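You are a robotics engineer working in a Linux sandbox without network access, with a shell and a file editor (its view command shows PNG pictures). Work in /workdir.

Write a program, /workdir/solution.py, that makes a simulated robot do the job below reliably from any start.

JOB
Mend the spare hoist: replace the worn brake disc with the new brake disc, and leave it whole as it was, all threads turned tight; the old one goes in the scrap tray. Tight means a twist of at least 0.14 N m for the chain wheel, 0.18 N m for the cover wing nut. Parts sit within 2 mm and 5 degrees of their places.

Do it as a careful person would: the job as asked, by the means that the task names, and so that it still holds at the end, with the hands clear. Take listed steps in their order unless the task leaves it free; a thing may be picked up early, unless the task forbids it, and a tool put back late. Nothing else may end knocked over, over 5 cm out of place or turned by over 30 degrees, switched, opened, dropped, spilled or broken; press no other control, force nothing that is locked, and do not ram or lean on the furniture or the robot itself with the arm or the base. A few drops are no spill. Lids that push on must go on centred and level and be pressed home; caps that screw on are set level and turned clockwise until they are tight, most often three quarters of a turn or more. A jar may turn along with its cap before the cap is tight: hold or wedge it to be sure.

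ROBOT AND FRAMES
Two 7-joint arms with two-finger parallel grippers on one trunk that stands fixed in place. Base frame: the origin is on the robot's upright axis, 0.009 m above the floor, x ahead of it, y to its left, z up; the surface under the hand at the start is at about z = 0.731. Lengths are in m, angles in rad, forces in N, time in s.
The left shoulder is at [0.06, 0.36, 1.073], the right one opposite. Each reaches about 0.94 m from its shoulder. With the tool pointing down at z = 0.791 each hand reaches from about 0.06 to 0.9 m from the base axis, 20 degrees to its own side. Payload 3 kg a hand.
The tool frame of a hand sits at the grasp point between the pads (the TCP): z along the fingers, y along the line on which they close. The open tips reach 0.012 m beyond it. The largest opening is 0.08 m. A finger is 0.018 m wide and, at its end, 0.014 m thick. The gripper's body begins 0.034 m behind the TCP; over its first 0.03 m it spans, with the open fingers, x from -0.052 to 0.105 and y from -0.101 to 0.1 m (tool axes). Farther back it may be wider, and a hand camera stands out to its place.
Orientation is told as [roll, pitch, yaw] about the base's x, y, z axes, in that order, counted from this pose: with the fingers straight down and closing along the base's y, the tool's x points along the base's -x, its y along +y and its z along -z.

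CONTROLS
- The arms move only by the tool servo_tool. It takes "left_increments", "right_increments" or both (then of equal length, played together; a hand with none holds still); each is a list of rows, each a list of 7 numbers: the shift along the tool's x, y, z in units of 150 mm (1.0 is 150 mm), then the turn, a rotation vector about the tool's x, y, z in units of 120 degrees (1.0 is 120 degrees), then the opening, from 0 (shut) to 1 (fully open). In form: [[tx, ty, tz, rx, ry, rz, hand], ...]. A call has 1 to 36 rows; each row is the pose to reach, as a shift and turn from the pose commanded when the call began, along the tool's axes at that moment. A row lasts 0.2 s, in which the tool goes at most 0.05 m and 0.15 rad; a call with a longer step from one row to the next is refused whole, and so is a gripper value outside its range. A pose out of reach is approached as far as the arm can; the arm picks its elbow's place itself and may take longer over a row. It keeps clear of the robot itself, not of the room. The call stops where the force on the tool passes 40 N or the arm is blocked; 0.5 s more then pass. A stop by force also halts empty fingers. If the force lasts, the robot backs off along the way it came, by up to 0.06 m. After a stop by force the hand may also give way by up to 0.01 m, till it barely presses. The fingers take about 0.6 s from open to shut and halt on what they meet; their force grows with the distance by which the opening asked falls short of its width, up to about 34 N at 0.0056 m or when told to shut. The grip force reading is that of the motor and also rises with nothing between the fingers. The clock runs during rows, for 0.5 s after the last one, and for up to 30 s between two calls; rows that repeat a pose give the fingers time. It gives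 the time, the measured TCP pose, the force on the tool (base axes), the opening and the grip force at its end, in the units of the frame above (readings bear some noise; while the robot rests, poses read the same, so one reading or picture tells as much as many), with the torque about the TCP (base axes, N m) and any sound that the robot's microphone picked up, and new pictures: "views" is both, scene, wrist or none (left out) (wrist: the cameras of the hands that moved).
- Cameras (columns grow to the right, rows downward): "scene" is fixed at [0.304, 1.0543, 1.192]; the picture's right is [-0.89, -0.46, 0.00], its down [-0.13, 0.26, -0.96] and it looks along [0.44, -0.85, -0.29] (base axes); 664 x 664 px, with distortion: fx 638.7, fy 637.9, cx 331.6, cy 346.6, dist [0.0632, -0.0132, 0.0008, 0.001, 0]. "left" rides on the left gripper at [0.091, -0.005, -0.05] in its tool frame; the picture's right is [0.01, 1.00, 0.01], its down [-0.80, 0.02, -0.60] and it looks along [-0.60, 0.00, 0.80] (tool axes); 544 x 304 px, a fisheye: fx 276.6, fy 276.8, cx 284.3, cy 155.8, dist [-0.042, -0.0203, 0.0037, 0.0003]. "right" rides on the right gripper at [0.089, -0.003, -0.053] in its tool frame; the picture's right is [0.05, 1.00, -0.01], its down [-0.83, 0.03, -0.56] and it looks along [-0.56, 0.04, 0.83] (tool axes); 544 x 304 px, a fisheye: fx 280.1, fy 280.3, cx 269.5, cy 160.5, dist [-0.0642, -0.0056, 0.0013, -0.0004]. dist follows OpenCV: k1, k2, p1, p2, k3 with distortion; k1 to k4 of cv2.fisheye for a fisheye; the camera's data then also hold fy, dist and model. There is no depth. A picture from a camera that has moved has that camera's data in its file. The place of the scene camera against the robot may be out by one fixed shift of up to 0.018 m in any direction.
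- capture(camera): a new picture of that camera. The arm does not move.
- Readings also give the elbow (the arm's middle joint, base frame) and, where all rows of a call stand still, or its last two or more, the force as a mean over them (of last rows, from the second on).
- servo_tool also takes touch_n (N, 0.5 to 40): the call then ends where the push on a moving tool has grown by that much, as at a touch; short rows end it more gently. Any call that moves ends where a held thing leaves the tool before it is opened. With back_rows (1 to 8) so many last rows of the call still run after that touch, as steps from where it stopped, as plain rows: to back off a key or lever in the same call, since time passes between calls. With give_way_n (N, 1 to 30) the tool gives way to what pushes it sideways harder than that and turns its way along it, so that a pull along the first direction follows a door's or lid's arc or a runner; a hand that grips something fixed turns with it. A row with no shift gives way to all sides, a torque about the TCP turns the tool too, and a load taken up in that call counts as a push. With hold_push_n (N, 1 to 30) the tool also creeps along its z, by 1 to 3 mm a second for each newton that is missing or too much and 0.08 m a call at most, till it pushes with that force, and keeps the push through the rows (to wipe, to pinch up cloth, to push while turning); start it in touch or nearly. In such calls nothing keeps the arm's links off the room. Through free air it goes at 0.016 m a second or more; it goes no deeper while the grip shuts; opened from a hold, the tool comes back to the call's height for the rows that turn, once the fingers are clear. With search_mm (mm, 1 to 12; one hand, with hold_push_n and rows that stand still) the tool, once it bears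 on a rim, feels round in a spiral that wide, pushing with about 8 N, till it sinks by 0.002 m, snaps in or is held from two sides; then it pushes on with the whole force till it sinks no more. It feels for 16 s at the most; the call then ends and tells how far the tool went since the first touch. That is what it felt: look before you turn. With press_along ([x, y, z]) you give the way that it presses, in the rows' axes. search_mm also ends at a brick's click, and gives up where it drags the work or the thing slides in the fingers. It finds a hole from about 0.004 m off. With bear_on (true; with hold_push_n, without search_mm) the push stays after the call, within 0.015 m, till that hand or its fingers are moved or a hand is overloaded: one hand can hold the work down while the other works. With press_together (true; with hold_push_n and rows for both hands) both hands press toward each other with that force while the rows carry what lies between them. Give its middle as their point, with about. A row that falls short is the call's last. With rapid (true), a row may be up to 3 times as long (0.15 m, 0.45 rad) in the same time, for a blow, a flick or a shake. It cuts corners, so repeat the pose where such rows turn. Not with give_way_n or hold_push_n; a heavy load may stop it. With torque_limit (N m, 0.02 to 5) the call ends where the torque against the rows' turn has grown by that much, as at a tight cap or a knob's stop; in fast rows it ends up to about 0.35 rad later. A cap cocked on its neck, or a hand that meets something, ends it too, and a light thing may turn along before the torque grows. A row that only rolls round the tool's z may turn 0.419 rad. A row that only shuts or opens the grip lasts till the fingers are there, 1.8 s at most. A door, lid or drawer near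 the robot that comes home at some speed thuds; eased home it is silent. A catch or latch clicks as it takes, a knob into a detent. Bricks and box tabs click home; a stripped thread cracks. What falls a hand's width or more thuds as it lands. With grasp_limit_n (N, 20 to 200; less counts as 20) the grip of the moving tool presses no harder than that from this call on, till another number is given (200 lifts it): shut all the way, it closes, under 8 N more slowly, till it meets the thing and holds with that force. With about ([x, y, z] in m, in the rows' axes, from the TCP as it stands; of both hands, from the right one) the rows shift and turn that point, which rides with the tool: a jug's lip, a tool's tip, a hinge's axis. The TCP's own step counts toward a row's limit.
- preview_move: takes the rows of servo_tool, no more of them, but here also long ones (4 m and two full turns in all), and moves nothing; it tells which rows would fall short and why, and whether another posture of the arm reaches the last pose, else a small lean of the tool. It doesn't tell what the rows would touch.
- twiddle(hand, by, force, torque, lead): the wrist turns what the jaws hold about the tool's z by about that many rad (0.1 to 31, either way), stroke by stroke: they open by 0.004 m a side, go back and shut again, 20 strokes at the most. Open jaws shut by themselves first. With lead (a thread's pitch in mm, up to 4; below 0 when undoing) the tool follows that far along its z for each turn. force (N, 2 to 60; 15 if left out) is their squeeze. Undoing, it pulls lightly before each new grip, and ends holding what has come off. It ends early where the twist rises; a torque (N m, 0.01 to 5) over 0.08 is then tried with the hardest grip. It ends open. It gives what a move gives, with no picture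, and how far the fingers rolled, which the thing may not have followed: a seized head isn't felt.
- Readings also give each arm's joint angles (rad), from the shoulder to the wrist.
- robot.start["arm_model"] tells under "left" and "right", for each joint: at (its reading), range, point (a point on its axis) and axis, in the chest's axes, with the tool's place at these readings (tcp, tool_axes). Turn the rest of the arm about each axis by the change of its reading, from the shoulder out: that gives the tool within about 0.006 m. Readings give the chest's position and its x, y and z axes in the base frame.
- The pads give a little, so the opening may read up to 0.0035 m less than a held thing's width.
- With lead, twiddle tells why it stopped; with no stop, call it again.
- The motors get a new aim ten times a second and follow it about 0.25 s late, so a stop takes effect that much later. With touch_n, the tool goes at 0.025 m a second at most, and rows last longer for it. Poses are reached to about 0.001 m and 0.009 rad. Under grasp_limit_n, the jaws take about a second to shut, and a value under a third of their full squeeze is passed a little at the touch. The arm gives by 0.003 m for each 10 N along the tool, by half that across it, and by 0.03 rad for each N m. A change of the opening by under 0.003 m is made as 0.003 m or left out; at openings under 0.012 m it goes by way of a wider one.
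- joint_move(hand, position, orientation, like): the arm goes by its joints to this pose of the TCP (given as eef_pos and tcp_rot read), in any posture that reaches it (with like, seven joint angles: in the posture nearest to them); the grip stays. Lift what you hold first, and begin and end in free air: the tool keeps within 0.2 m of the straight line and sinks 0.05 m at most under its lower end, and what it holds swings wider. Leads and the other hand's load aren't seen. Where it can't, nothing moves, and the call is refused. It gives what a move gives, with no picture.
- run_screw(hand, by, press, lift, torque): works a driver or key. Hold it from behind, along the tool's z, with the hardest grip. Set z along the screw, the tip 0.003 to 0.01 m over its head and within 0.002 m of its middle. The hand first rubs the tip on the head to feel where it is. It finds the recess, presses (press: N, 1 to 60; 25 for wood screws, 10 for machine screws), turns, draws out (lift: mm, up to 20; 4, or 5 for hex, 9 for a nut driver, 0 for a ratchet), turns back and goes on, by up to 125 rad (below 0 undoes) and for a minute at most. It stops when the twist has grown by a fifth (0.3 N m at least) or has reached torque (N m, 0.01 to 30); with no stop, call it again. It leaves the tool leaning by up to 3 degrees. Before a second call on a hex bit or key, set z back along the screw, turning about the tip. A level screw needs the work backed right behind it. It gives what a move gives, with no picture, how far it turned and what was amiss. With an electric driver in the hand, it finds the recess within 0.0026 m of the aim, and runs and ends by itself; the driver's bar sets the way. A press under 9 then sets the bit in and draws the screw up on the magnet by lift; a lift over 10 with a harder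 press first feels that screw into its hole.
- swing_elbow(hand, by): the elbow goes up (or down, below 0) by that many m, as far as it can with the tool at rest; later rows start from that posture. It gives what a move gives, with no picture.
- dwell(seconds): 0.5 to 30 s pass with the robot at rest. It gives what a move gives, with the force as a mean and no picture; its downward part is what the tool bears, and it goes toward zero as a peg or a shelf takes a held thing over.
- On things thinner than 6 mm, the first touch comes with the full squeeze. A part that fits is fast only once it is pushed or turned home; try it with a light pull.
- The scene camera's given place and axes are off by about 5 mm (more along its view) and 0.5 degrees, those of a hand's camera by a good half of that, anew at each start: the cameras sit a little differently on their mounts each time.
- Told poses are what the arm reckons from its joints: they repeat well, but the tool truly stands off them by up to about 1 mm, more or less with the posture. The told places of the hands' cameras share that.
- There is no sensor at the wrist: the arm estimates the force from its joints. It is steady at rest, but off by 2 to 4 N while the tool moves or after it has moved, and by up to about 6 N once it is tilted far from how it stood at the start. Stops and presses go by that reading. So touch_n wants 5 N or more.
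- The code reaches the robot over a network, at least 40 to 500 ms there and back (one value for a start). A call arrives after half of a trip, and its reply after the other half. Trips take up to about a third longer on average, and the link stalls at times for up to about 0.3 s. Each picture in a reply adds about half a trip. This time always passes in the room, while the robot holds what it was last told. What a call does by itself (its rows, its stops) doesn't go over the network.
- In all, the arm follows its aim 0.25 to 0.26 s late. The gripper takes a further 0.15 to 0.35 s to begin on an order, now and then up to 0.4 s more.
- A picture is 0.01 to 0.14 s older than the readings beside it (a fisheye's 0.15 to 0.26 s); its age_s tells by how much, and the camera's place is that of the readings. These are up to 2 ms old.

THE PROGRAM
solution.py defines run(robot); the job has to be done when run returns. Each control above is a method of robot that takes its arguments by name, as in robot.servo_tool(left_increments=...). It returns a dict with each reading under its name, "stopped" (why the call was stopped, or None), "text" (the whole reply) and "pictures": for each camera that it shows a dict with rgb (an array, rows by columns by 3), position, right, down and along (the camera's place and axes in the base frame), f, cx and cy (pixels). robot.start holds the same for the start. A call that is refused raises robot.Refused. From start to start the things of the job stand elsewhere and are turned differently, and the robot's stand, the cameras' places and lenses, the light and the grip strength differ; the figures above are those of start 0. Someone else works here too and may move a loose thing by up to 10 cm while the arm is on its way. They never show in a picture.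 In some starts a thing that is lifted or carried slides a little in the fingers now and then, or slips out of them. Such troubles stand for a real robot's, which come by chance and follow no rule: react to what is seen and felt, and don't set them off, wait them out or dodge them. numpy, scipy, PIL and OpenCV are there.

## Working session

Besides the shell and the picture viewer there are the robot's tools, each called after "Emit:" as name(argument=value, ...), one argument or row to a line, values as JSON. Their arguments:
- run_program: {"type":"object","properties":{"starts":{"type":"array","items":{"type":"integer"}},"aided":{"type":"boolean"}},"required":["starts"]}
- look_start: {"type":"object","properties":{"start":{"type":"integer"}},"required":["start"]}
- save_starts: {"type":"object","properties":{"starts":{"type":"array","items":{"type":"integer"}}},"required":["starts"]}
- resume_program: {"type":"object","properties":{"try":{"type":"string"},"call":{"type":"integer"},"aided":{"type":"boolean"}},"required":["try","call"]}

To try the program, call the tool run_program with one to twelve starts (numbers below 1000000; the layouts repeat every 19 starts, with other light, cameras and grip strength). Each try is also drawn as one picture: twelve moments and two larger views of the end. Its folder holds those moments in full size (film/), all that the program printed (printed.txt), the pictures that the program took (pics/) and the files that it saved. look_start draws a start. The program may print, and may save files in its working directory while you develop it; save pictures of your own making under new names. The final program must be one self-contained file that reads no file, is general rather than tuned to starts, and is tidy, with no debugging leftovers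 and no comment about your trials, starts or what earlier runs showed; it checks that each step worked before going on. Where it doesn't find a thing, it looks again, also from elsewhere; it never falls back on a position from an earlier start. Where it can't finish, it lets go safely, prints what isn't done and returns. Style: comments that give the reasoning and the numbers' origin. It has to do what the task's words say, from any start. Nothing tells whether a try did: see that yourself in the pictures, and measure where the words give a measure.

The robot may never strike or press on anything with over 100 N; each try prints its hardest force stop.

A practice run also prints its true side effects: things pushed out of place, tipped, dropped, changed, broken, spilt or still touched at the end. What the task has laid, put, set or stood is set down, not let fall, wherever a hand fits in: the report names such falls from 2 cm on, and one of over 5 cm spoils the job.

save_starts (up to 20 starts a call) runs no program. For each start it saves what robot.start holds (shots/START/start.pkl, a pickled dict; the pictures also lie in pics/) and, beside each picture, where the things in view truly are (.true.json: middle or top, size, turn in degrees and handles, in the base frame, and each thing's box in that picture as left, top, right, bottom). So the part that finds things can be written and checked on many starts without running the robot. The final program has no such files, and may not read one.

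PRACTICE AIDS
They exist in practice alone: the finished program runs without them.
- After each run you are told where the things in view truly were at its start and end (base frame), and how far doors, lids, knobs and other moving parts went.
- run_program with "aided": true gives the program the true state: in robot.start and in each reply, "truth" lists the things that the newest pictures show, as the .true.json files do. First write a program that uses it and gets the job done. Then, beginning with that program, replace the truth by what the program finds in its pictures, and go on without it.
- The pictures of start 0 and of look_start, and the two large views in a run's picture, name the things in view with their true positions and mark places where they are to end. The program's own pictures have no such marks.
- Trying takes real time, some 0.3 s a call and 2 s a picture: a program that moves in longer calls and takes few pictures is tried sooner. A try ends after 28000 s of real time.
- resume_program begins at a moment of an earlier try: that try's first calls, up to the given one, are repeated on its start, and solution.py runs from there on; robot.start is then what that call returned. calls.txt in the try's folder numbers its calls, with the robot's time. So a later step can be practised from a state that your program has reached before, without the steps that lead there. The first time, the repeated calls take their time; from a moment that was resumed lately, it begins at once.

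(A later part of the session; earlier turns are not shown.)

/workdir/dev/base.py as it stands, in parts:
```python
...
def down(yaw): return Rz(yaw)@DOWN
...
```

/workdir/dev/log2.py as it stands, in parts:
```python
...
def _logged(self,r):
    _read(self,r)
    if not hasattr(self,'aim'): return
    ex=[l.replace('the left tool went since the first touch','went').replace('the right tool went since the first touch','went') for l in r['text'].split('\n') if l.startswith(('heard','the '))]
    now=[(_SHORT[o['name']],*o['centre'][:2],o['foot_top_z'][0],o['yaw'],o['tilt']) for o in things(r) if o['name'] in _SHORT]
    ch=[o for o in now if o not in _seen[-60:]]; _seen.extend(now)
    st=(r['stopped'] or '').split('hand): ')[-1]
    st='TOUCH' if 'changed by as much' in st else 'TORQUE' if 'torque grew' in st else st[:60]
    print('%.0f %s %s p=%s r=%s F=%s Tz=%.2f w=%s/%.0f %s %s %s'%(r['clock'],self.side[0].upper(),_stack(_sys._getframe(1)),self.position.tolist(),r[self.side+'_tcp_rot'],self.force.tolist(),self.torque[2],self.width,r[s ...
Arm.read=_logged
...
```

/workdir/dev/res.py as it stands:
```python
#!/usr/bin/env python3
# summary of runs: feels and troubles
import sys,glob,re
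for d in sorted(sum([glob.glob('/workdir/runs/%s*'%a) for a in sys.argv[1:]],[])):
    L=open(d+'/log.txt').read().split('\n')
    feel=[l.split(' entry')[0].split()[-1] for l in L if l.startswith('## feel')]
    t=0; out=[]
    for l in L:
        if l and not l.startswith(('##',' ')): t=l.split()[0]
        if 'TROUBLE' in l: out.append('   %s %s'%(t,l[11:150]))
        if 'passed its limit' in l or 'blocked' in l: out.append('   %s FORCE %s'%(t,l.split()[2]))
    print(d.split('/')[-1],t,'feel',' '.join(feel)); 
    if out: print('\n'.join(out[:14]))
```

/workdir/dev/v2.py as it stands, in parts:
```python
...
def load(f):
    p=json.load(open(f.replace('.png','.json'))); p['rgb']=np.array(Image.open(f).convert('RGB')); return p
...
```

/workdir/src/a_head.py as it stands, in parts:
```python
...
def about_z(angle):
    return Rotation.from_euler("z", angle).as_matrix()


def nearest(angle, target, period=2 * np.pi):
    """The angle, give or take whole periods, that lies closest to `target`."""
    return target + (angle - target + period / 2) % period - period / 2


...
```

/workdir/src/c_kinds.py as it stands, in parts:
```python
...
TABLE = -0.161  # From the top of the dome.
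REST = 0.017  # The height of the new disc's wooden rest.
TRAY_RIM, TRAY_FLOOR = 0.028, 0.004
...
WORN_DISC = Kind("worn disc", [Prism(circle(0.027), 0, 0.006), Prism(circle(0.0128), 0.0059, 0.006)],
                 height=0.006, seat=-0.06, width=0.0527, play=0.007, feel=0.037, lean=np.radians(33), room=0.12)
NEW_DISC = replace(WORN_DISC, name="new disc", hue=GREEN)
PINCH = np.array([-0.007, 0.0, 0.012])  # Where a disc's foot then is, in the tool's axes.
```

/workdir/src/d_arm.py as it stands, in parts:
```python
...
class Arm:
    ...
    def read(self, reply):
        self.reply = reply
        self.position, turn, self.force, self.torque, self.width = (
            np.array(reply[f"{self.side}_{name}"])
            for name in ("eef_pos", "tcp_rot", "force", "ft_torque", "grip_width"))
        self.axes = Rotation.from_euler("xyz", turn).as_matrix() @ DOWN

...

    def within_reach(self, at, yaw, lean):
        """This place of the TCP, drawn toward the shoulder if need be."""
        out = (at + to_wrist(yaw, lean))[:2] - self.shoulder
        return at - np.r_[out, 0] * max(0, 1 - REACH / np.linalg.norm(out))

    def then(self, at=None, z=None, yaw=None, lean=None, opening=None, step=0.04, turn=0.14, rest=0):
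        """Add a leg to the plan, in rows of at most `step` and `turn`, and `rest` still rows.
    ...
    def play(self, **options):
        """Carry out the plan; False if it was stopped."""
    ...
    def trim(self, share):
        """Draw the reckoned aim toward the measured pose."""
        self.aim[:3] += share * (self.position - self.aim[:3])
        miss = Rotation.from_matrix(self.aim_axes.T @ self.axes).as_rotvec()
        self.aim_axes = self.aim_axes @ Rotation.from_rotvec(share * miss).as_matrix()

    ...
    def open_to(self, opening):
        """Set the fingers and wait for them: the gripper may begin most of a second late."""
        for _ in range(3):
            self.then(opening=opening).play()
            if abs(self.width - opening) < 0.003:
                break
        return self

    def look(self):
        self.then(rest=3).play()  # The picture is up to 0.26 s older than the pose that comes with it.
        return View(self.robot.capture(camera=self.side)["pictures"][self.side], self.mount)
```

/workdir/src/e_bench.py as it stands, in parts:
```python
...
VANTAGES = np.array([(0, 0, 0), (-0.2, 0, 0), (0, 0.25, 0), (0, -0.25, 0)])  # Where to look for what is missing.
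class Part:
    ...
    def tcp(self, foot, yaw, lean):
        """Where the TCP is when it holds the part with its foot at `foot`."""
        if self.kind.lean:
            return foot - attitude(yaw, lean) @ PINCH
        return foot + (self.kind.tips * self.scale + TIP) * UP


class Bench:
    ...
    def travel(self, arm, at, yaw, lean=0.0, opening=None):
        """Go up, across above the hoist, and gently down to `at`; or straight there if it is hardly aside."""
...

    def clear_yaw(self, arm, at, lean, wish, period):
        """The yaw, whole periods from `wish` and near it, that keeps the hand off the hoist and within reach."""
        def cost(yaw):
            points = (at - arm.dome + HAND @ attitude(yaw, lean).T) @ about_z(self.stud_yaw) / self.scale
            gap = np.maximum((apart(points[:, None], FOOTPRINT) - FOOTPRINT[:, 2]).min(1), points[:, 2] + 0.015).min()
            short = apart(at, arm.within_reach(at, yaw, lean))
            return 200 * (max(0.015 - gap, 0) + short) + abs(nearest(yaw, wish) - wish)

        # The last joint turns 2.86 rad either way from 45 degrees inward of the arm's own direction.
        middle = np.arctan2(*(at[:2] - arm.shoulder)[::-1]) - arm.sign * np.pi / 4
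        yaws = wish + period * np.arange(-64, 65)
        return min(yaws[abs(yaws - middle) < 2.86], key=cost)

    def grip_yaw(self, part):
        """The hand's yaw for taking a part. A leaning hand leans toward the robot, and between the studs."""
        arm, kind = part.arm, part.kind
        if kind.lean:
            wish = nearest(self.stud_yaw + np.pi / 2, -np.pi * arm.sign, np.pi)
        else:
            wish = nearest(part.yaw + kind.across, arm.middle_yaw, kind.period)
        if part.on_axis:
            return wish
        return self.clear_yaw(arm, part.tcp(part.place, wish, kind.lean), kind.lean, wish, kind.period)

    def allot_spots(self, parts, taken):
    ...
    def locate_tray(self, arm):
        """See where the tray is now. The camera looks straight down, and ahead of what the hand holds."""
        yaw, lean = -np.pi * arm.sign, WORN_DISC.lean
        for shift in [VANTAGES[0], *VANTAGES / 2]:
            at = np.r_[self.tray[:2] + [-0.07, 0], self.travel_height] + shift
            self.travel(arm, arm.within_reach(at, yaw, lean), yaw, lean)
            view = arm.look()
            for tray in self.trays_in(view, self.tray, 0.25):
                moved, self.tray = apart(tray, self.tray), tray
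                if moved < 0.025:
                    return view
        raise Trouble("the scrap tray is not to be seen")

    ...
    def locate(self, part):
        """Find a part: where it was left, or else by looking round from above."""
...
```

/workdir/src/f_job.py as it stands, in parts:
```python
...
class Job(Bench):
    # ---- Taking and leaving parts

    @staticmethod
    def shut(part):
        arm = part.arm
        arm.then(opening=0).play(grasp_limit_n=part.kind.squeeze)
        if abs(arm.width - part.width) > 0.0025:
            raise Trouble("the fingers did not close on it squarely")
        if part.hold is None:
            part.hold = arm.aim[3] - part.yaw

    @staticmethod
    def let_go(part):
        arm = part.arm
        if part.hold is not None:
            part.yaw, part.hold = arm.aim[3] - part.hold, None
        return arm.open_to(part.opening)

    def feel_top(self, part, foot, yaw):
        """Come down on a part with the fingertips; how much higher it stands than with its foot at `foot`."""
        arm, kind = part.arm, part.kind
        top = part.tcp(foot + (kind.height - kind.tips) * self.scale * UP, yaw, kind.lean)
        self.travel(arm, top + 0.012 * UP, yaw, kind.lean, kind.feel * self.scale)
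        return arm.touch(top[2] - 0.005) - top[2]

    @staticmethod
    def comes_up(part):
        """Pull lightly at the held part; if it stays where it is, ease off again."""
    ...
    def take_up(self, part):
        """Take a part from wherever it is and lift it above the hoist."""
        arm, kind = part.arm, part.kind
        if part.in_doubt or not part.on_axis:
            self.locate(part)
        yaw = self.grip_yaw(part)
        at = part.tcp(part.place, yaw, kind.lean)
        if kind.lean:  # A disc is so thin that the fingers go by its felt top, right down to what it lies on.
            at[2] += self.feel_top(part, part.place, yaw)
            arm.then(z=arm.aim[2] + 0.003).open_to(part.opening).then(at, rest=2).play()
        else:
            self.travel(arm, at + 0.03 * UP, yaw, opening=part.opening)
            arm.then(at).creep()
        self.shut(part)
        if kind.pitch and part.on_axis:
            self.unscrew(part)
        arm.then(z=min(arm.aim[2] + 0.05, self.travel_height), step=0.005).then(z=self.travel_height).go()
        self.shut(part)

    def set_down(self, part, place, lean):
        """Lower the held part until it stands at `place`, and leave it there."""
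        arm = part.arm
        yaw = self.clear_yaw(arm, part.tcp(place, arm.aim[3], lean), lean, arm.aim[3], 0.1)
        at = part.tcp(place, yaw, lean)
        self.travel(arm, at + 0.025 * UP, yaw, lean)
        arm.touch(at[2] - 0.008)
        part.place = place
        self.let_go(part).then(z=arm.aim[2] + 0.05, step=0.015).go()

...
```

Emit:
resume_program(
  try="026_start1",
  call=296,
)

```text
start 1: the program crashed; ended at 653 s after 1 calls; force stops 0; side effects: hoist disc worn is still touched; picture: runs/028_start1/film.png
truly, at the start (base frame, m): bronze backing ring middle [0.733, 0.042, 0.828], turned -93.0 degrees; ratchet middle [0.733, 0.042, 0.835], turned -93.0 degrees; new brake disc middle [0.585, 0.236, 0.762], turned -125.0 degrees; hoist cover middle [0.733, 0.042, 0.876], turned -93.0 degrees; chain wheel middle [0.733, 0.042, 0.861], turned -93.0 degrees; cover wing nut middle [0.736, 0.103, 0.881], turned 163.0 degrees; cover wing nut middle [0.729, -0.02, 0.879], turned -93.0 degrees; hoist scrap top [0.671, -0.317, 0.745], turned -48.0 degrees; scrap tray middle [0.671, -0.317, 0.755], turned -48.0 degrees; disc rest middle [0.585, 0.236, 0.75], turned -123.0 degrees
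truly, at the end (base frame, m): bronze backing ring middle [0.733, 0.042, 0.828], turned -93.0 degrees; ratchet middle [0.733, 0.042, 0.835], turned -93.0 degrees; new brake disc middle [0.585, 0.236, 0.762], turned -125.0 degrees; hoist cover middle [0.443, 0.142, 0.762], turned -93.0 degrees; chain wheel middle [0.543, 0.042, 0.758], turned 0.0 degrees; shaft cap middle [0.544, -0.068, 0.748], turned -93.0 degrees; cover wing nut middle [0.454, -0.028, 0.75], turned 20.0 degrees; cover wing nut middle [0.543, -0.158, 0.75], turned -25.0 degrees; worn brake disc middle [0.668, -0.32, 0.944], turned -90.0 degrees; hoist scrap top [0.671, -0.317, 0.745], turned -48.0 degrees; scrap tray middle [0.671, -0.317, 0.755], turned -48.0 degrees
start 653.0 [ 0.6697 -0.3201  0.9549] [0.002, 0.379, -3.136] [-2.531, -0.255, 2.616, 2.243, 0.272, 0.309, -3.267] 0.0508 None ["t joints allow a turn about the tool's z of: [5.934, -0.524]"]
Traceback (most recent call last):
  File "solution.py", line 1028, in run
    jm()
    ~~^^
  File "solution.py", line 1026, in jm
    arm.read(robot.joint_move(hand='right',position=arm.position.tolist(),orientation=arm.reply['right_tcp_rot'],like=like)); show('jm'); arm.trim(1.0)
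             ~~~~~~~~~~~~~~~~^^^^^^^^^^^^^^^^^^^^^^^^^^^^^^^^^^^^^^^^^^^^^^^^^^^^^^^^^^^^^^^^^^^^^^^^^^^^^^^^^^^^^^^^^^^^^^
Refused: it found no way there; nothing moved
```

```bash
cd /workdir && head -4 runs/028_start1/printed.txt | cut -c1-330
```

```text
start 653.0 [ 0.6697 -0.3201  0.9549] [0.002, 0.379, -3.136] [-2.531, -0.255, 2.616, 2.243, 0.272, 0.309, -3.267] 0.0508 None ["t joints allow a turn about the tool's z of: [5.934, -0.524]"]
Traceback (most recent call last):
```

```bash
cd /workdir && cat > dev/kin.py <<'E'
import pickle,sys; sys.path.insert(0,'/workdir')
import numpy as np
from scipy.spatial.transform import Rotation as R
from scipy.optimize import least_squares
DOWN=np.diag([-1.,1,-1])
def att(y,l): return R.from_euler('z',y).as_matrix()@DOWN@R.from_euler('y',l).as_matrix()
m=pickle.load(open('/workdir/shots/1/start.pkl','rb'))['arm_model']['right']
P,A,at=np.array(m['point']),np.array(m['axis']),np.array(m['at'])
def fk(q):
    p,ax=np.array(m['tcp']),np.array(m['tool_axes']).T
    for i in range(6,-1,-1):
        r=R.from_rotvec(A[i]*(q[i]-at[i])).as_matrix(); p=P[i]+r@(p-P[i]); ax=r@ax
    return p+[0,0,1.073],ax
def ik(p,ax,q0,j3):
    def f(q):
        a,b=fk(q); return np.r_[a-p,0.3*R.from_matrix(b.T@ax).as_rotvec(),0.1*(q[2]-j3)]
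    return least_squares(f,q0).x
if __name__=='__main__':
  for name,p,lean in (('tray',[0.67,-0.32,0.76],0.38),('tray',[0.58,-0.22,0.76],0.38),('tray',[0.85,-0.33,0.76],0.38),('disc',[0.58,-0.24,0.77],0.576),('disc',[0.72,-0.38,0.77],0.576),('disc',[0.85,-0.18,0.77],0.576),('hoist',[0.66,-0.13,0.85],0.576),('hoist',[0.72,0,0.85],0.576),('hoist',[0.75,0.13,0.85],0.576)):
    print(name,p)
    for yaw in ((90,120,150,180,210) if name!='hoist' else (173,187)):
        out=[]
        for j3 in (-0.3,0,0.3):
            q=at.copy()
            for y in np.linspace(0,np.radians(yaw),6): q=ik([p[0],p[1],0.955],att(y,lean*y/np.radians(yaw)),q,j3)
            for z in np.linspace(0.955,p[2],8): q=ik([p[0],p[1],z],att(y,lean),q,j3)
            out.append(q[4:].round(2))
        print('  ',yaw,*out)
E
python3 dev/kin.py
```

```text
tray [0.67, -0.32, 0.76]
   90 [-0.3   0.62 -1.13] [-0.61  0.7  -0.94] [-0.86  0.81 -0.81]
   120 [-0.5   0.34 -1.46] [-0.86  0.46 -1.24] [-1.11  0.59 -1.11]
   150 [-0.55  0.07 -1.94] [-1.08  0.21 -1.57] [-1.33  0.37 -1.46]
   180 [ 1.27  0.09 -4.07] [-0.92 -0.03 -2.28] [-1.35  0.14 -2.  ]
   210 [ 1.36  0.31 -4.72] [ 1.11  0.15 -4.6 ] [ 0.35 -0.   -4.03]
tray [0.58, -0.22, 0.76]
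   90 [-0.32  0.59 -0.91] [-0.6   0.67 -0.73] [-0.83  0.77 -0.59]
   120 [-0.64  0.36 -1.14] [-0.93  0.47 -0.96] [-1.13  0.59 -0.85]
   150 [-1.06  0.12 -1.3 ] [-1.3   0.26 -1.16] [-1.45  0.4  -1.1 ]
   180 [-1.64 -0.1  -1.29] [-1.68  0.04 -1.36] [-1.72  0.19 -1.41]
   210 [ 1.72  0.19 -4.87] [ 1.68  0.04 -4.93] [ 1.65 -0.11 -5.  ]
tray [0.85, -0.33, 0.76]
   90 [-0.08  1.3  -1.38] [-0.39  1.3  -1.33] [-0.71  1.31 -1.27]
   120 [-0.07  1.32 -1.89] [-0.36  1.31 -1.91] [-0.83  0.88 -1.56]
   150 [ 0.03  1.2  -2.44] [-0.23  1.2  -2.48] [-0.83  0.6  -2.04]
   180 [ 0.23  1.14 -3.05] [-0.04  0.34 -3.07] [-0.59  0.41 -2.75]
   210 [ 0.46  1.17 -3.67] [ 0.4   0.46 -3.97] [-0.11  0.43 -3.69]
disc [0.58, -0.24, 0.77]
   90 [-0.53  0.76 -0.75] [-0.74  0.86 -0.61] [-0.93  0.97 -0.51]
   120 [-1.    0.49 -0.82] [-1.17  0.62 -0.73] [-1.31  0.75 -0.68]
   150 [-1.67  0.25 -0.71] [-1.73  0.38 -0.74] [-1.78  0.51 -0.78]
   180 [-2.92  0.06  0.12] [-2.51  0.15 -0.49] [-2.35  0.26 -0.79]
   210 [-0.74 -0.6  -2.77] [-0.5  -0.53 -3.09] [-3.63  0.07  0.12]
disc [0.72, -0.38, 0.77]
   90 [-0.5   0.78 -1.06] [-0.78  0.89 -0.92] [-1.01  1.01 -0.82]
   120 [-0.85  0.42 -1.23] [-1.13  0.56 -1.1 ] [-1.33  0.71 -1.03]
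   150 [-1.34  0.07 -1.28] [-1.54  0.23 -1.23] [-1.68  0.39 -1.24]
   180 [ 1.88  0.1  -4.76] [ 1.95 -0.07 -5.  ] [-1.88  0.06 -1.58]
   210 [ 1.64  0.43 -5.07] [ 1.49  0.27 -5.07] [ 1.28  0.11 -5.  ]
disc [0.85, -0.18, 0.77]
   90 [-0.24  1.35 -1.15] [-0.54  1.38 -1.1 ] [-0.85  1.42 -1.06]
   120 [-0.34  0.98 -1.51] [-0.67  1.04 -1.42] [-0.9   1.28 -1.57]
   150 [-0.4   0.46 -1.9 ] [-0.81  0.55 -1.72] [-1.14  0.68 -1.62]
   180 [ 0.31  0.15 -3.01] [-0.17  0.93 -2.83] [-1.08  0.32 -2.16]
   210 [ 0.46  0.93 -3.5 ] [ 0.69  0.23 -4.04] [-0.09  0.16 -3.54]
hoist [0.66, -0.13, 0.85]
   173 [-1.15  0.12 -1.54] [-1.35  0.24 -1.43] [-1.48  0.36 -1.4 ]
   187 [-1.23 -0.05 -1.7 ] [-1.46  0.07 -1.57] [-1.58  0.2  -1.56]
hoist [0.72, 0, 0.85]
   173 [-0.55  0.3  -1.93] [-0.92  0.41 -1.72] [-1.18  0.54 -1.62]
   187 [-0.31  0.13 -2.37] [-0.88  0.24 -1.99] [-1.19  0.37 -1.84]
hoist [0.75, 0.13, 0.85]
   173 [-0.16  1.14 -2.19] [-0.65  0.69 -1.92] [-0.97  0.79 -1.82]
   187 [-0.05  1.07 -2.47] [-0.59  0.5  -2.18] [-0.61  1.05 -2.53]
```

```bash
cd /workdir && grep -h "take_up/feel_top/touch" runs/026_start2/log.txt | cut -c1-110; ls shots; python3 - <<'E'
import json,glob
import numpy as np
for s in sorted(int(x.split('/')[-1]) for x in glob.glob('/workdir/shots/*')):
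    T={}
    for f in glob.glob(f'/workdir/shots/{s}/**/*.true.json',recursive=True):
        d=json.load(open(f)); d=d['things'] if isinstance(d,dict) else d
        for o in d: T[o['name']]=o
    h=np.array(T['hoist cover']['centre'][:2])
    def g(n): 
        return (np.round(np.array((T[n].get('centre') or T[n].get('top'))[:2])-h,3).tolist(),T[n].get('yaw')) if n in T else None
    print(s,h,T['hoist cover']['yaw'],'disc',g('new brake disc')[0] if g('new brake disc') else None,'rest',g('disc rest'),'leaf',g('hoist leaflet'),T.get('hoist leaflet',{}).get('size'),'tray',g('hoist scrap'))
E
```

```text
639 R scrap/take_up/feel_top/touch p=[0.7033, 0.059, 0.8524] r=[0.0, 0.576, -3.126] F=[-4.5, 0.8, 0.3] Tz=-0.0
641 R scrap/take_up/feel_top/touch p=[0.7034, 0.0591, 0.8524] r=[0.0, 0.576, -3.126] F=[-4.6, 0.8, -0.1] Tz=-0
723 L lay_on/take_up/feel_top/touch p=[0.733, 0.2251, 0.7698] r=[-0.001, 0.576, 2.455] F=[0.6, -0.9, 0.8] Tz=0
725 L lay_on/take_up/feel_top/touch p=[0.7331, 0.2251, 0.7698] r=[-0.002, 0.576, 2.458] F=[1.7, -2.4, 0.1] Tz=
0
1
10
11
12
13
14
15
16
17
18
19
2
20
25
3
38
4
44
5
6
7
8
9
0 [0.732 0.133] -85.0 disc [-0.011, 0.253] rest None leaf None None tray ([-0.086, -0.233], -69.0)
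1 [0.733 0.042] -93.0 disc [-0.148, 0.194] rest ([-0.148, 0.194], -123.0) leaf None None tray ([-0.062, -0.359], -48.0)
2 [0.704 0.059] -89.0 disc [0.03, 0.165] rest None leaf None None tray ([-0.11, -0.285], -107.0)
3 [ 0.727 -0.095] -94.0 disc [-0.024, 0.184] rest ([-0.024, 0.184], -100.0) leaf None None tray ([0.123, -0.232], -98.0)
4 [0.761 0.042] -83.0 disc [-0.143, 0.208] rest ([-0.142, 0.213], -60.0) leaf None None tray ([-0.063, -0.209], -127.0)
5 [ 0.747 -0.075] -96.0 disc [0.101, 0.257] rest None leaf None None tray ([0.048, -0.235], -94.0)
6 [ 0.707 -0.065] -95.0 disc [-0.103, 0.237] rest ([-0.103, 0.237], -127.0) leaf None None tray ([-0.027, -0.294], -73.0)
7 [0.655 0.084] -92.0 disc [-0.126, 0.207] rest ([-0.123, 0.203], -103.0) leaf None None tray ([0.019, -0.371], -101.0)
8 [0.704 0.124] -88.0 disc [-0.161, 0.175] rest ([-0.162, 0.174], -85.0) leaf None None tray ([-0.116, -0.296], -87.0)
9 [0.692 0.134] -89.0 disc [-0.125, 0.133] rest ([-0.124, 0.129], -123.0) leaf None None tray ([-0.066, -0.302], -67.0)
10 [0.656 0.036] -86.0 disc [-0.071, 0.215] rest ([-0.073, 0.219], -115.0) leaf None None tray ([0.046, -0.255], -76.0)
11 [ 0.653 -0.028] -92.0 disc [-0.044, 0.256] rest ([-0.041, 0.255], -94.0) leaf None None tray ([-0.091, -0.323], -128.0)
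12 [0.764 0.063] -96.0 disc [-0.139, 0.183] rest ([-0.137, 0.184], -111.0) leaf None None tray ([-0.122, -0.262], -147.0)
13 [0.672 0.095] -88.0 disc [-0.09, 0.161] rest ([-0.086, 0.158], -130.0) leaf None None tray ([0.008, -0.259], -64.0)
14 [0.728 0.088] -97.0 disc [0.07, 0.145] rest ([0.075, 0.147], -106.0) leaf None None tray ([0.029, -0.385], -143.0)
15 [ 0.693 -0.058] -92.0 disc [-0.118, 0.254] rest ([-0.118, 0.254], -135.0) leaf None None tray ([0.129, -0.288], -85.0)
16 [0.657 0.061] -86.0 disc [-0.156, 0.189] rest ([-0.156, 0.193], -83.0) leaf ([0.259, 0.308], -74.0) [0.44, 0.202, 0.278] tray ([0.096, -0.382], -85.0)
17 [ 0.724 -0.003] -97.0 disc [0.001, 0.231] rest ([0.006, 0.232], -69.0) leaf None None tray ([0.082, -0.291], -98.0)
18 [0.663 0.099] -85.0 disc [-0.033, 0.24] rest ([-0.036, 0.241], -124.0) leaf ([0.147, 0.374], -75.0) [0.416, 0.191, 0.263] tray ([0.135, -0.257], -91.0)
19 [0.732 0.133] -85.0 disc [-0.011, 0.252] rest ([-0.008, 0.252], -105.0) leaf None None tray ([-0.086, -0.233], -69.0)
20 [0.733 0.042] -93.0 disc [-0.148, 0.194] rest ([-0.148, 0.194], -123.0) leaf None None tray ([-0.062, -0.359], -48.0)
25 [ 0.707 -0.065] -95.0 disc [-0.103, 0.237] rest ([-0.103, 0.237], -127.0) leaf ([0.25, 0.24], -91.0) [0.425, 0.195, 0.269] tray ([-0.027, -0.293], -73.0)
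38 [0.732 0.133] -85.0 disc [-0.011, 0.252] rest ([-0.008, 0.252], -105.0) leaf None None tray ([-0.086, -0.233], -69.0)
44 [ 0.707 -0.065] -95.0 disc [-0.103, 0.237] rest ([-0.103, 0.237], -127.0) leaf None None tray ([-0.027, -0.293], -73.0)
```

```bash
cd /workdir && python3 - <<'E'
def sub(p,*pairs):
    s=open(p).read()
    for a,b in pairs:
        assert s.count(a)==1,(p,a,s.count(a))
        s=s.replace(a,b)
    open(p,'w').write(s)
open('dev/sub.py','w').write('''def sub(p,*pairs):
    s=open(p).read()
    for a,b in pairs:
        assert s.count(a)==1,(p,a,s.count(a))
        s=s.replace(a,b)
    open(p,'w').write(s)
''')
sub('src/c_kinds.py',
("PINCH = np.array([-0.007, 0.0, 0.012])  # Where a disc's foot then is, in the tool's axes.","PINCH = np.array([-0.009, 0.0, 0.0128])  # Midway between those corners, in the tool's axes."),
("REST = 0.017","REST = 0.016"))
sub('src/d_arm.py',
("""    def within_reach(self""","""    def bearing(self, at):
        return np.arctan2(*(at[:2] - self.shoulder)[::-1])

    def within_reach(self"""),
("""    def look(self):""","""    def unwind(self):
        \"\"\"Bring the three joints that twist the arm back to zero, with the tool where it is, pointing straight down.\"\"\"
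        like = np.array(self.reply[f"{self.side}_joint angles"]) * [0, 0, 0, 1, 0, 1, 0]
        try:
            self.read(self.robot.joint_move(hand=self.side, position=self.aim[:3].tolist(), orientation=[0, 0, 0],
                                            like=like.tolist()))
        except self.robot.Refused as refusal:
            print(f"The {self.side} arm keeps its posture: {refusal}")
        self.trim(1.0)

    def look(self):"""))
sub('src/e_bench.py',
("""    def clear_yaw(self""","""    def limber_up(self, arm):
        \"\"\"Give an arm a fresh posture.

        As it works, its first and third joints wind up against each other. At
        this place the upper arm stands upright, so they unwind with the tool at rest.
        \"\"\"
        self.travel(arm, np.r_[arm.shoulder + [0.555, 0], 1.1], 0)
        arm.unwind()

    def clear_yaw(self"""),
("middle = np.arctan2(*(at[:2] - arm.shoulder)[::-1]) - arm.sign * np.pi / 4","middle = arm.bearing(at) - arm.sign * np.pi / 4"),
("""    def grip_yaw(self, part):
        \"\"\"The hand's yaw for taking a part. A leaning hand leans toward the robot, and between the studs.\"\"\"
        arm, kind = part.arm, part.kind
        if kind.lean:
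            wish = nearest(self.stud_yaw + np.pi / 2, -np.pi * arm.sign, np.pi)
        else:
            wish = nearest(part.yaw + kind.across, arm.middle_yaw, kind.period)
        if part.on_axis:
            return wish
        return self.clear_yaw(arm, part.tcp(part.place, wish, kind.lean), kind.lean, wish, kind.period)
""","""    @staticmethod
    def leaning_yaw(arm, place):
        \"\"\"A leaning hand leans toward the robot, but 30 degrees off: in line with the forearm the wrist would lock.\"\"\"
        return arm.bearing(place) - arm.sign * np.radians(150)

    def grip_yaw(self, part):
        \"\"\"The hand's yaw for taking a part.\"\"\"
        arm, kind = part.arm, part.kind
        if not kind.lean:
            wish = nearest(part.yaw + kind.across, arm.middle_yaw, kind.period)
        elif part.on_axis:  # The hand has room only between the studs.
            wish = nearest(self.stud_yaw + np.pi / 2, -np.pi * arm.sign, np.pi)
        else:
            wish = self.leaning_yaw(arm, part.place)
        if part.on_axis:
            return wish
        return self.clear_yaw(arm, part.tcp(part.place, wish, kind.lean), kind.lean, wish, kind.period)
"""),
("""        yaw, lean = -np.pi * arm.sign, WORN_DISC.lean
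        for shift in [VANTAGES[0], *VANTAGES / 2]:
            at = np.r_[self.tray[:2] + [-0.07, 0], self.travel_height] + shift
""","""        yaw, lean = self.leaning_yaw(arm, self.tray), WORN_DISC.lean
        for shift in [VANTAGES[0], *VANTAGES / 2]:
            at = np.r_[self.tray[:2], self.travel_height] + about_z(yaw) @ [0.07, 0, 0] + shift
"""))
sub('src/f_job.py',
("""        if part.in_doubt or not part.on_axis:
            self.locate(part)
""","""        if part.in_doubt or kind.lean:
            self.limber_up(arm)
        if part.in_doubt or not part.on_axis:
            self.locate(part)
"""),
("""            at[2] += self.feel_top(part, part.place, yaw)
            arm.then(z=arm.aim[2] + 0.003).open_to(part.opening).then(at, rest=2).play()
""","""            at[2] += self.feel_top(part, part.place, yaw) - 0.0007
            arm.then(z=arm.aim[2] + 0.003).open_to(part.opening).then(at, step=0.0012, rest=2).play()
"""),
("""        yaw = self.clear_yaw(arm, part.tcp(place, arm.aim[3], lean), lean, arm.aim[3], 0.1)
""","""        wish = self.leaning_yaw(arm, place) if lean else arm.aim[3]
        yaw = self.clear_yaw(arm, part.tcp(place, wish, lean), lean, wish, 0.1)
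"""))
sub('dev/log2.py',("w=%s/%.0f %s %s %s'%(","w=%s/%.0f j=%s %s %s %s'%("),("r[self.side+'_finger_force'],st,","r[self.side+'_finger_force'],np.round(r[self.side+'_joint angles'],1)[[2,4,5,6]].tolist(),st,"),
("if l.startswith(('heard','the '))]","if l.startswith(('heard','the ')) or 'out of reach' in l]"))
sub('dev/res.py',("or 'blocked' in l:","or 'blocked' in l or 'out of reach' in l:"),("out.append('   %s FORCE %s'%(t,l.split()[2]))","out.append('   %s %s %s'%(t,'REACH' if 'out of reach' in l else 'FORCE',l.split()[2]))"))
E
dev/mk.sh dev/log2.py
```

```text
1050 solution.py
```

Emit:
run_program(
  starts=[1,4,6,7,8,9,10,11],
  aided=true,
)

```text
start 1: the program ran to its end; ended at 1478 s after 676 calls; force stops 0; side effects: none; picture: runs/029_start1/film.png
truly, at the start (base frame, m): bronze backing ring middle [0.733, 0.042, 0.828], turned -93.0 degrees; ratchet middle [0.733, 0.042, 0.835], turned -93.0 degrees; new brake disc middle [0.585, 0.236, 0.762], turned -125.0 degrees; hoist cover middle [0.733, 0.042, 0.876], turned -93.0 degrees; chain wheel middle [0.733, 0.042, 0.861], turned -93.0 degrees; cover wing nut middle [0.736, 0.103, 0.881], turned 163.0 degrees; cover wing nut middle [0.729, -0.02, 0.879], turned -93.0 degrees; hoist scrap top [0.671, -0.317, 0.745], turned -48.0 degrees; scrap tray middle [0.671, -0.317, 0.755], turned -48.0 degrees; disc rest middle [0.585, 0.236, 0.75], turned -123.0 degrees
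truly, at the end (base frame, m): bronze backing ring middle [0.733, 0.042, 0.828], turned -93.0 degrees; ratchet middle [0.733, 0.042, 0.835], turned -93.0 degrees; hoist cover middle [0.734, 0.041, 0.876], turned -93.0 degrees; chain wheel middle [0.733, 0.042, 0.861], turned 156.0 degrees; cover wing nut middle [0.736, 0.103, 0.879], turned 138.0 degrees; cover wing nut middle [0.729, -0.02, 0.879], turned -105.0 degrees; worn brake disc middle [0.672, -0.317, 0.748], turned -116.0 degrees; hoist scrap top [0.671, -0.317, 0.745], turned -48.0 degrees
The hoist is mended.

start 4: the program ran to its end; ended at 1591 s after 599 calls; force stops 1, the hardest at 40 N; side effects: none; picture: runs/029_start4/film.png
truly, at the start (base frame, m): bronze backing ring middle [0.761, 0.042, 0.827], turned -83.0 degrees; ratchet middle [0.761, 0.042, 0.834], turned -83.0 degrees; new brake disc middle [0.618, 0.25, 0.76], turned 134.0 degrees; hoist cover middle [0.761, 0.042, 0.875], turned -83.0 degrees; chain wheel middle [0.761, 0.042, 0.861], turned -83.0 degrees; cover wing nut middle [0.754, 0.104, 0.879], turned -83.0 degrees; cover wing nut middle [0.768, -0.02, 0.88], turned 26.0 degrees; worn brake disc middle [0.761, 0.042, 0.841], turned -83.0 degrees; hoist scrap top [0.698, -0.167, 0.743], turned -127.0 degrees; disc rest middle [0.619, 0.255, 0.748], turned -60.0 degrees; scrap tray middle [0.698, -0.167, 0.753], turned -127.0 degrees
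truly, at the end (base frame, m): bronze backing ring middle [0.761, 0.042, 0.827], turned -83.0 degrees; ratchet middle [0.761, 0.042, 0.834], turned -83.0 degrees; new brake disc middle [0.761, 0.042, 0.841], turned 122.0 degrees; hoist cover middle [0.762, 0.042, 0.875], turned -83.0 degrees; chain wheel middle [0.761, 0.042, 0.861], turned 16.0 degrees; cover wing nut middle [0.754, 0.104, 0.879], turned 10.0 degrees; cover wing nut middle [0.768, -0.02, 0.879], turned -51.0 degrees; worn brake disc middle [0.699, -0.167, 0.746], turned -103.0 degrees; hoist scrap top [0.698, -0.167, 0.743], turned -127.0 degrees
The hoist is mended.

start 6: the program ran to its end; ended at 1622 s after 705 calls; force stops 0; side effects: none; picture: runs/029_start6/film.png
truly, at the start (base frame, m): bronze backing ring middle [0.707, -0.065, 0.825], turned -95.0 degrees; ratchet middle [0.707, -0.065, 0.833], turned -95.0 degrees; new brake disc middle [0.604, 0.172, 0.753], turned 56.0 degrees; hoist cover middle [0.707, -0.065, 0.877], turned -95.0 degrees; chain wheel middle [0.707, -0.065, 0.861], turned -95.0 degrees; cover wing nut middle [0.712, 0.0, 0.882], turned -75.0 degrees; cover wing nut middle [0.701, -0.131, 0.88], turned -95.0 degrees; worn brake disc middle [0.707, -0.065, 0.84], turned -95.0 degrees; hoist scrap top [0.68, -0.359, 0.736], turned -73.0 degrees; disc rest middle [0.604, 0.172, 0.741], turned -127.0 degrees; scrap tray middle [0.68, -0.359, 0.746], turned -73.0 degrees
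truly, at the end (base frame, m): bronze backing ring middle [0.707, -0.065, 0.825], turned -95.0 degrees; ratchet middle [0.707, -0.065, 0.833], turned -95.0 degrees; new brake disc middle [0.707, -0.066, 0.84], turned 39.0 degrees; hoist cover middle [0.707, -0.066, 0.877], turned -95.0 degrees; chain wheel middle [0.707, -0.065, 0.861], turned -90.0 degrees; shaft cap middle [0.707, -0.065, 0.886], turned -96.0 degrees; cover wing nut middle [0.712, 0.0, 0.88], turned -42.0 degrees; cover wing nut middle [0.701, -0.131, 0.88], turned 133.0 degrees; worn brake disc middle [0.681, -0.357, 0.739], turned -120.0 degrees; hoist scrap top [0.68, -0.359, 0.736], turned -73.0 degrees
Trouble with the chain wheel: it is not down on its seat.
The hoist is mended.

start 7: the program ran to its end; ended at 1404 s after 633 calls; force stops 0; side effects: none; picture: runs/029_start7/film.png
truly, at the start (base frame, m): bronze backing ring middle [0.655, 0.084, 0.829], turned -92.0 degrees; ratchet middle [0.655, 0.084, 0.836], turned -92.0 degrees; new brake disc middle [0.529, 0.291, 0.761], turned 62.0 degrees; hoist cover middle [0.655, 0.084, 0.877], turned -92.0 degrees; chain wheel middle [0.655, 0.084, 0.863], turned -92.0 degrees; cover wing nut middle [0.657, 0.146, 0.881], turned 58.0 degrees; cover wing nut middle [0.653, 0.022, 0.881], turned 139.0 degrees; worn brake disc middle [0.655, 0.084, 0.843], turned -92.0 degrees; hoist scrap top [0.674, -0.287, 0.745], turned -101.0 degrees; disc rest middle [0.532, 0.287, 0.75], turned -103.0 degrees; scrap tray middle [0.674, -0.287, 0.755], turned -101.0 degrees
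truly, at the end (base frame, m): bronze backing ring middle [0.655, 0.084, 0.829], turned -92.0 degrees; ratchet middle [0.655, 0.084, 0.836], turned -92.0 degrees; new brake disc middle [0.655, 0.084, 0.843], turned 40.0 degrees; hoist cover middle [0.656, 0.084, 0.877], turned -92.0 degrees; chain wheel middle [0.655, 0.084, 0.863], turned 100.0 degrees; cover wing nut middle [0.657, 0.146, 0.881], turned -6.0 degrees; cover wing nut middle [0.653, 0.022, 0.881], turned 167.0 degrees; worn brake disc middle [0.676, -0.286, 0.748], turned -113.0 degrees; hoist scrap top [0.674, -0.287, 0.745], turned -101.0 degrees; disc rest middle [0.532, 0.289, 0.75], turned -103.0 degrees
The hoist is mended.

start 8: the program ran to its end; ended at 1633 s after 698 calls; force stops 0; side effects: none; picture: runs/029_start8/film.png
truly, at the start (base frame, m): bronze backing ring middle [0.704, 0.124, 0.821], turned -88.0 degrees; ratchet middle [0.704, 0.124, 0.828], turned -88.0 degrees; new brake disc middle [0.543, 0.299, 0.753], turned 75.0 degrees; hoist cover middle [0.704, 0.124, 0.869], turned -88.0 degrees; chain wheel middle [0.704, 0.124, 0.855], turned -88.0 degrees; cover wing nut middle [0.702, 0.186, 0.873], turned -88.0 degrees; cover wing nut middle [0.706, 0.062, 0.873], turned -88.0 degrees; worn brake disc middle [0.704, 0.124, 0.835], turned -88.0 degrees; hoist scrap top [0.588, -0.172, 0.737], turned -87.0 degrees; scrap tray middle [0.588, -0.172, 0.746], turned -87.0 degrees; disc rest middle [0.542, 0.298, 0.742], turned -85.0 degrees
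truly, at the end (base frame, m): bronze backing ring middle [0.704, 0.124, 0.821], turned -88.0 degrees; ratchet middle [0.704, 0.124, 0.828], turned -88.0 degrees; new brake disc middle [0.704, 0.124, 0.835], turned 53.0 degrees; hoist cover middle [0.705, 0.123, 0.869], turned -89.0 degrees; chain wheel middle [0.704, 0.124, 0.855], turned 136.0 degrees; cover wing nut middle [0.702, 0.186, 0.873], turned -70.0 degrees; cover wing nut middle [0.706, 0.062, 0.873], turned -68.0 degrees; worn brake disc middle [0.587, -0.171, 0.74], turned -100.0 degrees; hoist scrap top [0.588, -0.172, 0.737], turned -87.0 degrees; disc rest middle [0.542, 0.298, 0.742], turned -85.0 degrees
The hoist is mended.

start 9: the program ran to its end; ended at 1298 s after 560 calls; force stops 0; side effects: none; picture: runs/029_start9/film.png
truly, at the start (base frame, m): bronze backing ring middle [0.692, 0.134, 0.819], turned -89.0 degrees; ratchet middle [0.692, 0.134, 0.826], turned -89.0 degrees; new brake disc middle [0.567, 0.267, 0.751], turned 71.0 degrees; hoist cover middle [0.692, 0.134, 0.867], turned -89.0 degrees; chain wheel middle [0.692, 0.134, 0.852], turned -89.0 degrees; cover wing nut middle [0.69, 0.196, 0.87], turned -89.0 degrees; cover wing nut middle [0.693, 0.072, 0.871], turned 9.0 degrees; hoist scrap top [0.626, -0.168, 0.735], turned -67.0 degrees; disc rest middle [0.568, 0.263, 0.74], turned -123.0 degrees; scrap tray middle [0.626, -0.168, 0.745], turned -67.0 degrees
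truly, at the end (base frame, m): bronze backing ring middle [0.692, 0.134, 0.819], turned -89.0 degrees; ratchet middle [0.692, 0.134, 0.826], turned -89.0 degrees; hoist cover middle [0.692, 0.133, 0.867], turned -88.0 degrees; chain wheel middle [0.692, 0.134, 0.852], turned 30.0 degrees; cover wing nut middle [0.69, 0.196, 0.87], turned -94.0 degrees; cover wing nut middle [0.693, 0.072, 0.87], turned -103.0 degrees; worn brake disc middle [0.626, -0.167, 0.738], turned -101.0 degrees; hoist scrap top [0.626, -0.168, 0.735], turned -67.0 degrees
The hoist is mended.

start 10: the program ran to its end; ended at 1380 s after 635 calls; force stops 0; side effects: none; picture: runs/029_start10/film.png
truly, at the start (base frame, m): bronze backing ring middle [0.656, 0.036, 0.841], turned -86.0 degrees; ratchet middle [0.656, 0.036, 0.849], turned -86.0 degrees; new brake disc middle [0.585, 0.251, 0.767], turned -128.0 degrees; hoist cover middle [0.656, 0.036, 0.893], turned -86.0 degrees; chain wheel middle [0.656, 0.036, 0.877], turned -86.0 degrees; cover wing nut middle [0.651, 0.101, 0.899], turned -63.0 degrees; cover wing nut middle [0.661, -0.03, 0.898], turned 50.0 degrees; worn brake disc middle [0.656, 0.036, 0.856], turned -86.0 degrees; hoist scrap top [0.702, -0.219, 0.752], turned -76.0 degrees; disc rest middle [0.583, 0.255, 0.756], turned -115.0 degrees; scrap tray middle [0.702, -0.219, 0.762], turned -76.0 degrees
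truly, at the end (base frame, m): bronze backing ring middle [0.656, 0.036, 0.841], turned -86.0 degrees; ratchet middle [0.656, 0.036, 0.849], turned -86.0 degrees; new brake disc middle [0.657, 0.035, 0.856], turned -142.0 degrees; hoist cover middle [0.656, 0.035, 0.893], turned -85.0 degrees; chain wheel middle [0.656, 0.036, 0.878], turned 174.0 degrees; cover wing nut middle [0.651, 0.101, 0.896], turned 75.0 degrees; cover wing nut middle [0.661, -0.03, 0.896], turned 32.0 degrees; worn brake disc middle [0.704, -0.218, 0.755], turned -100.0 degrees; hoist scrap top [0.702, -0.219, 0.752], turned -76.0 degrees
The hoist is mended.

start 11: the program ran to its end; ended at 1344 s after 585 calls; force stops 0; side effects: none; picture: runs/029_start11/film.png
truly, at the start (base frame, m): bronze backing ring middle [0.653, -0.028, 0.831], turned -92.0 degrees; ratchet middle [0.653, -0.028, 0.838], turned -92.0 degrees; new brake disc middle [0.609, 0.228, 0.763], turned 86.0 degrees; hoist cover middle [0.653, -0.028, 0.88], turned -92.0 degrees; chain wheel middle [0.653, -0.028, 0.865], turned -92.0 degrees; cover wing nut middle [0.655, 0.034, 0.884], turned 16.0 degrees; cover wing nut middle [0.651, -0.09, 0.885], turned -84.0 degrees; worn brake disc middle [0.653, -0.028, 0.846], turned -92.0 degrees; hoist scrap top [0.562, -0.351, 0.747], turned -128.0 degrees; scrap tray middle [0.562, -0.351, 0.757], turned -128.0 degrees; disc rest middle [0.612, 0.227, 0.752], turned -94.0 degrees
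truly, at the end (base frame, m): bronze backing ring middle [0.653, -0.028, 0.831], turned -92.0 degrees; ratchet middle [0.653, -0.028, 0.838], turned -92.0 degrees; new brake disc middle [0.653, -0.028, 0.846], turned 68.0 degrees; hoist cover middle [0.653, -0.028, 0.88], turned -92.0 degrees; chain wheel middle [0.653, -0.028, 0.865], turned 96.0 degrees; cover wing nut middle [0.655, 0.034, 0.884], turned -95.0 degrees; cover wing nut middle [0.651, -0.09, 0.884], turned 35.0 degrees; worn brake disc middle [0.564, -0.35, 0.75], turned -118.0 degrees; hoist scrap top [0.562, -0.351, 0.747], turned -128.0 degrees; scrap tray middle [0.562, -0.351, 0.757], turned -128.0 degrees
The hoist is mended.
```

```bash
cd /workdir; dev/res.py 029
```

```text
029_start1 1478 feel -0.2 1.4 0.1 -0.1 1.3 -0.1 -0.1 -0.3 -0.5
029_start10 1380 feel -0.1 -0.5 -0.2 1.0 1.3 1.3 0.0 -0.1 -0.3
029_start11 1344 feel 0.0 0.7 0.8 0.7 2.0 0.6 0.7 0.4 -0.3
029_start4 1591 feel -0.4 1.1 -0.0 -0.2 1.2 -0.2 0.0 -0.5 -0.7
   504 FORCE put_aside/set_down/touch
029_start6 1622 feel -0.2 0.6 -0.9 -2.0 -0.3 1.1 -0.2 -0.1 -0.1 -0.4
   903 screw_on/check_seat it is not down on its seat
029_start7 1404 feel 0.1 0.9 -0.1 -0.0 1.4 0.2 0.1 -0.2 -0.1
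029_start8 1632 feel -0.2 -0.3 -0.0 0.1 0.9 0.1 0.0 -0.3 -0.2
029_start9 1298 feel 0.5 0.6 0.1 -0.2 1.1 0.1 0.0 0.1 -0.2
```

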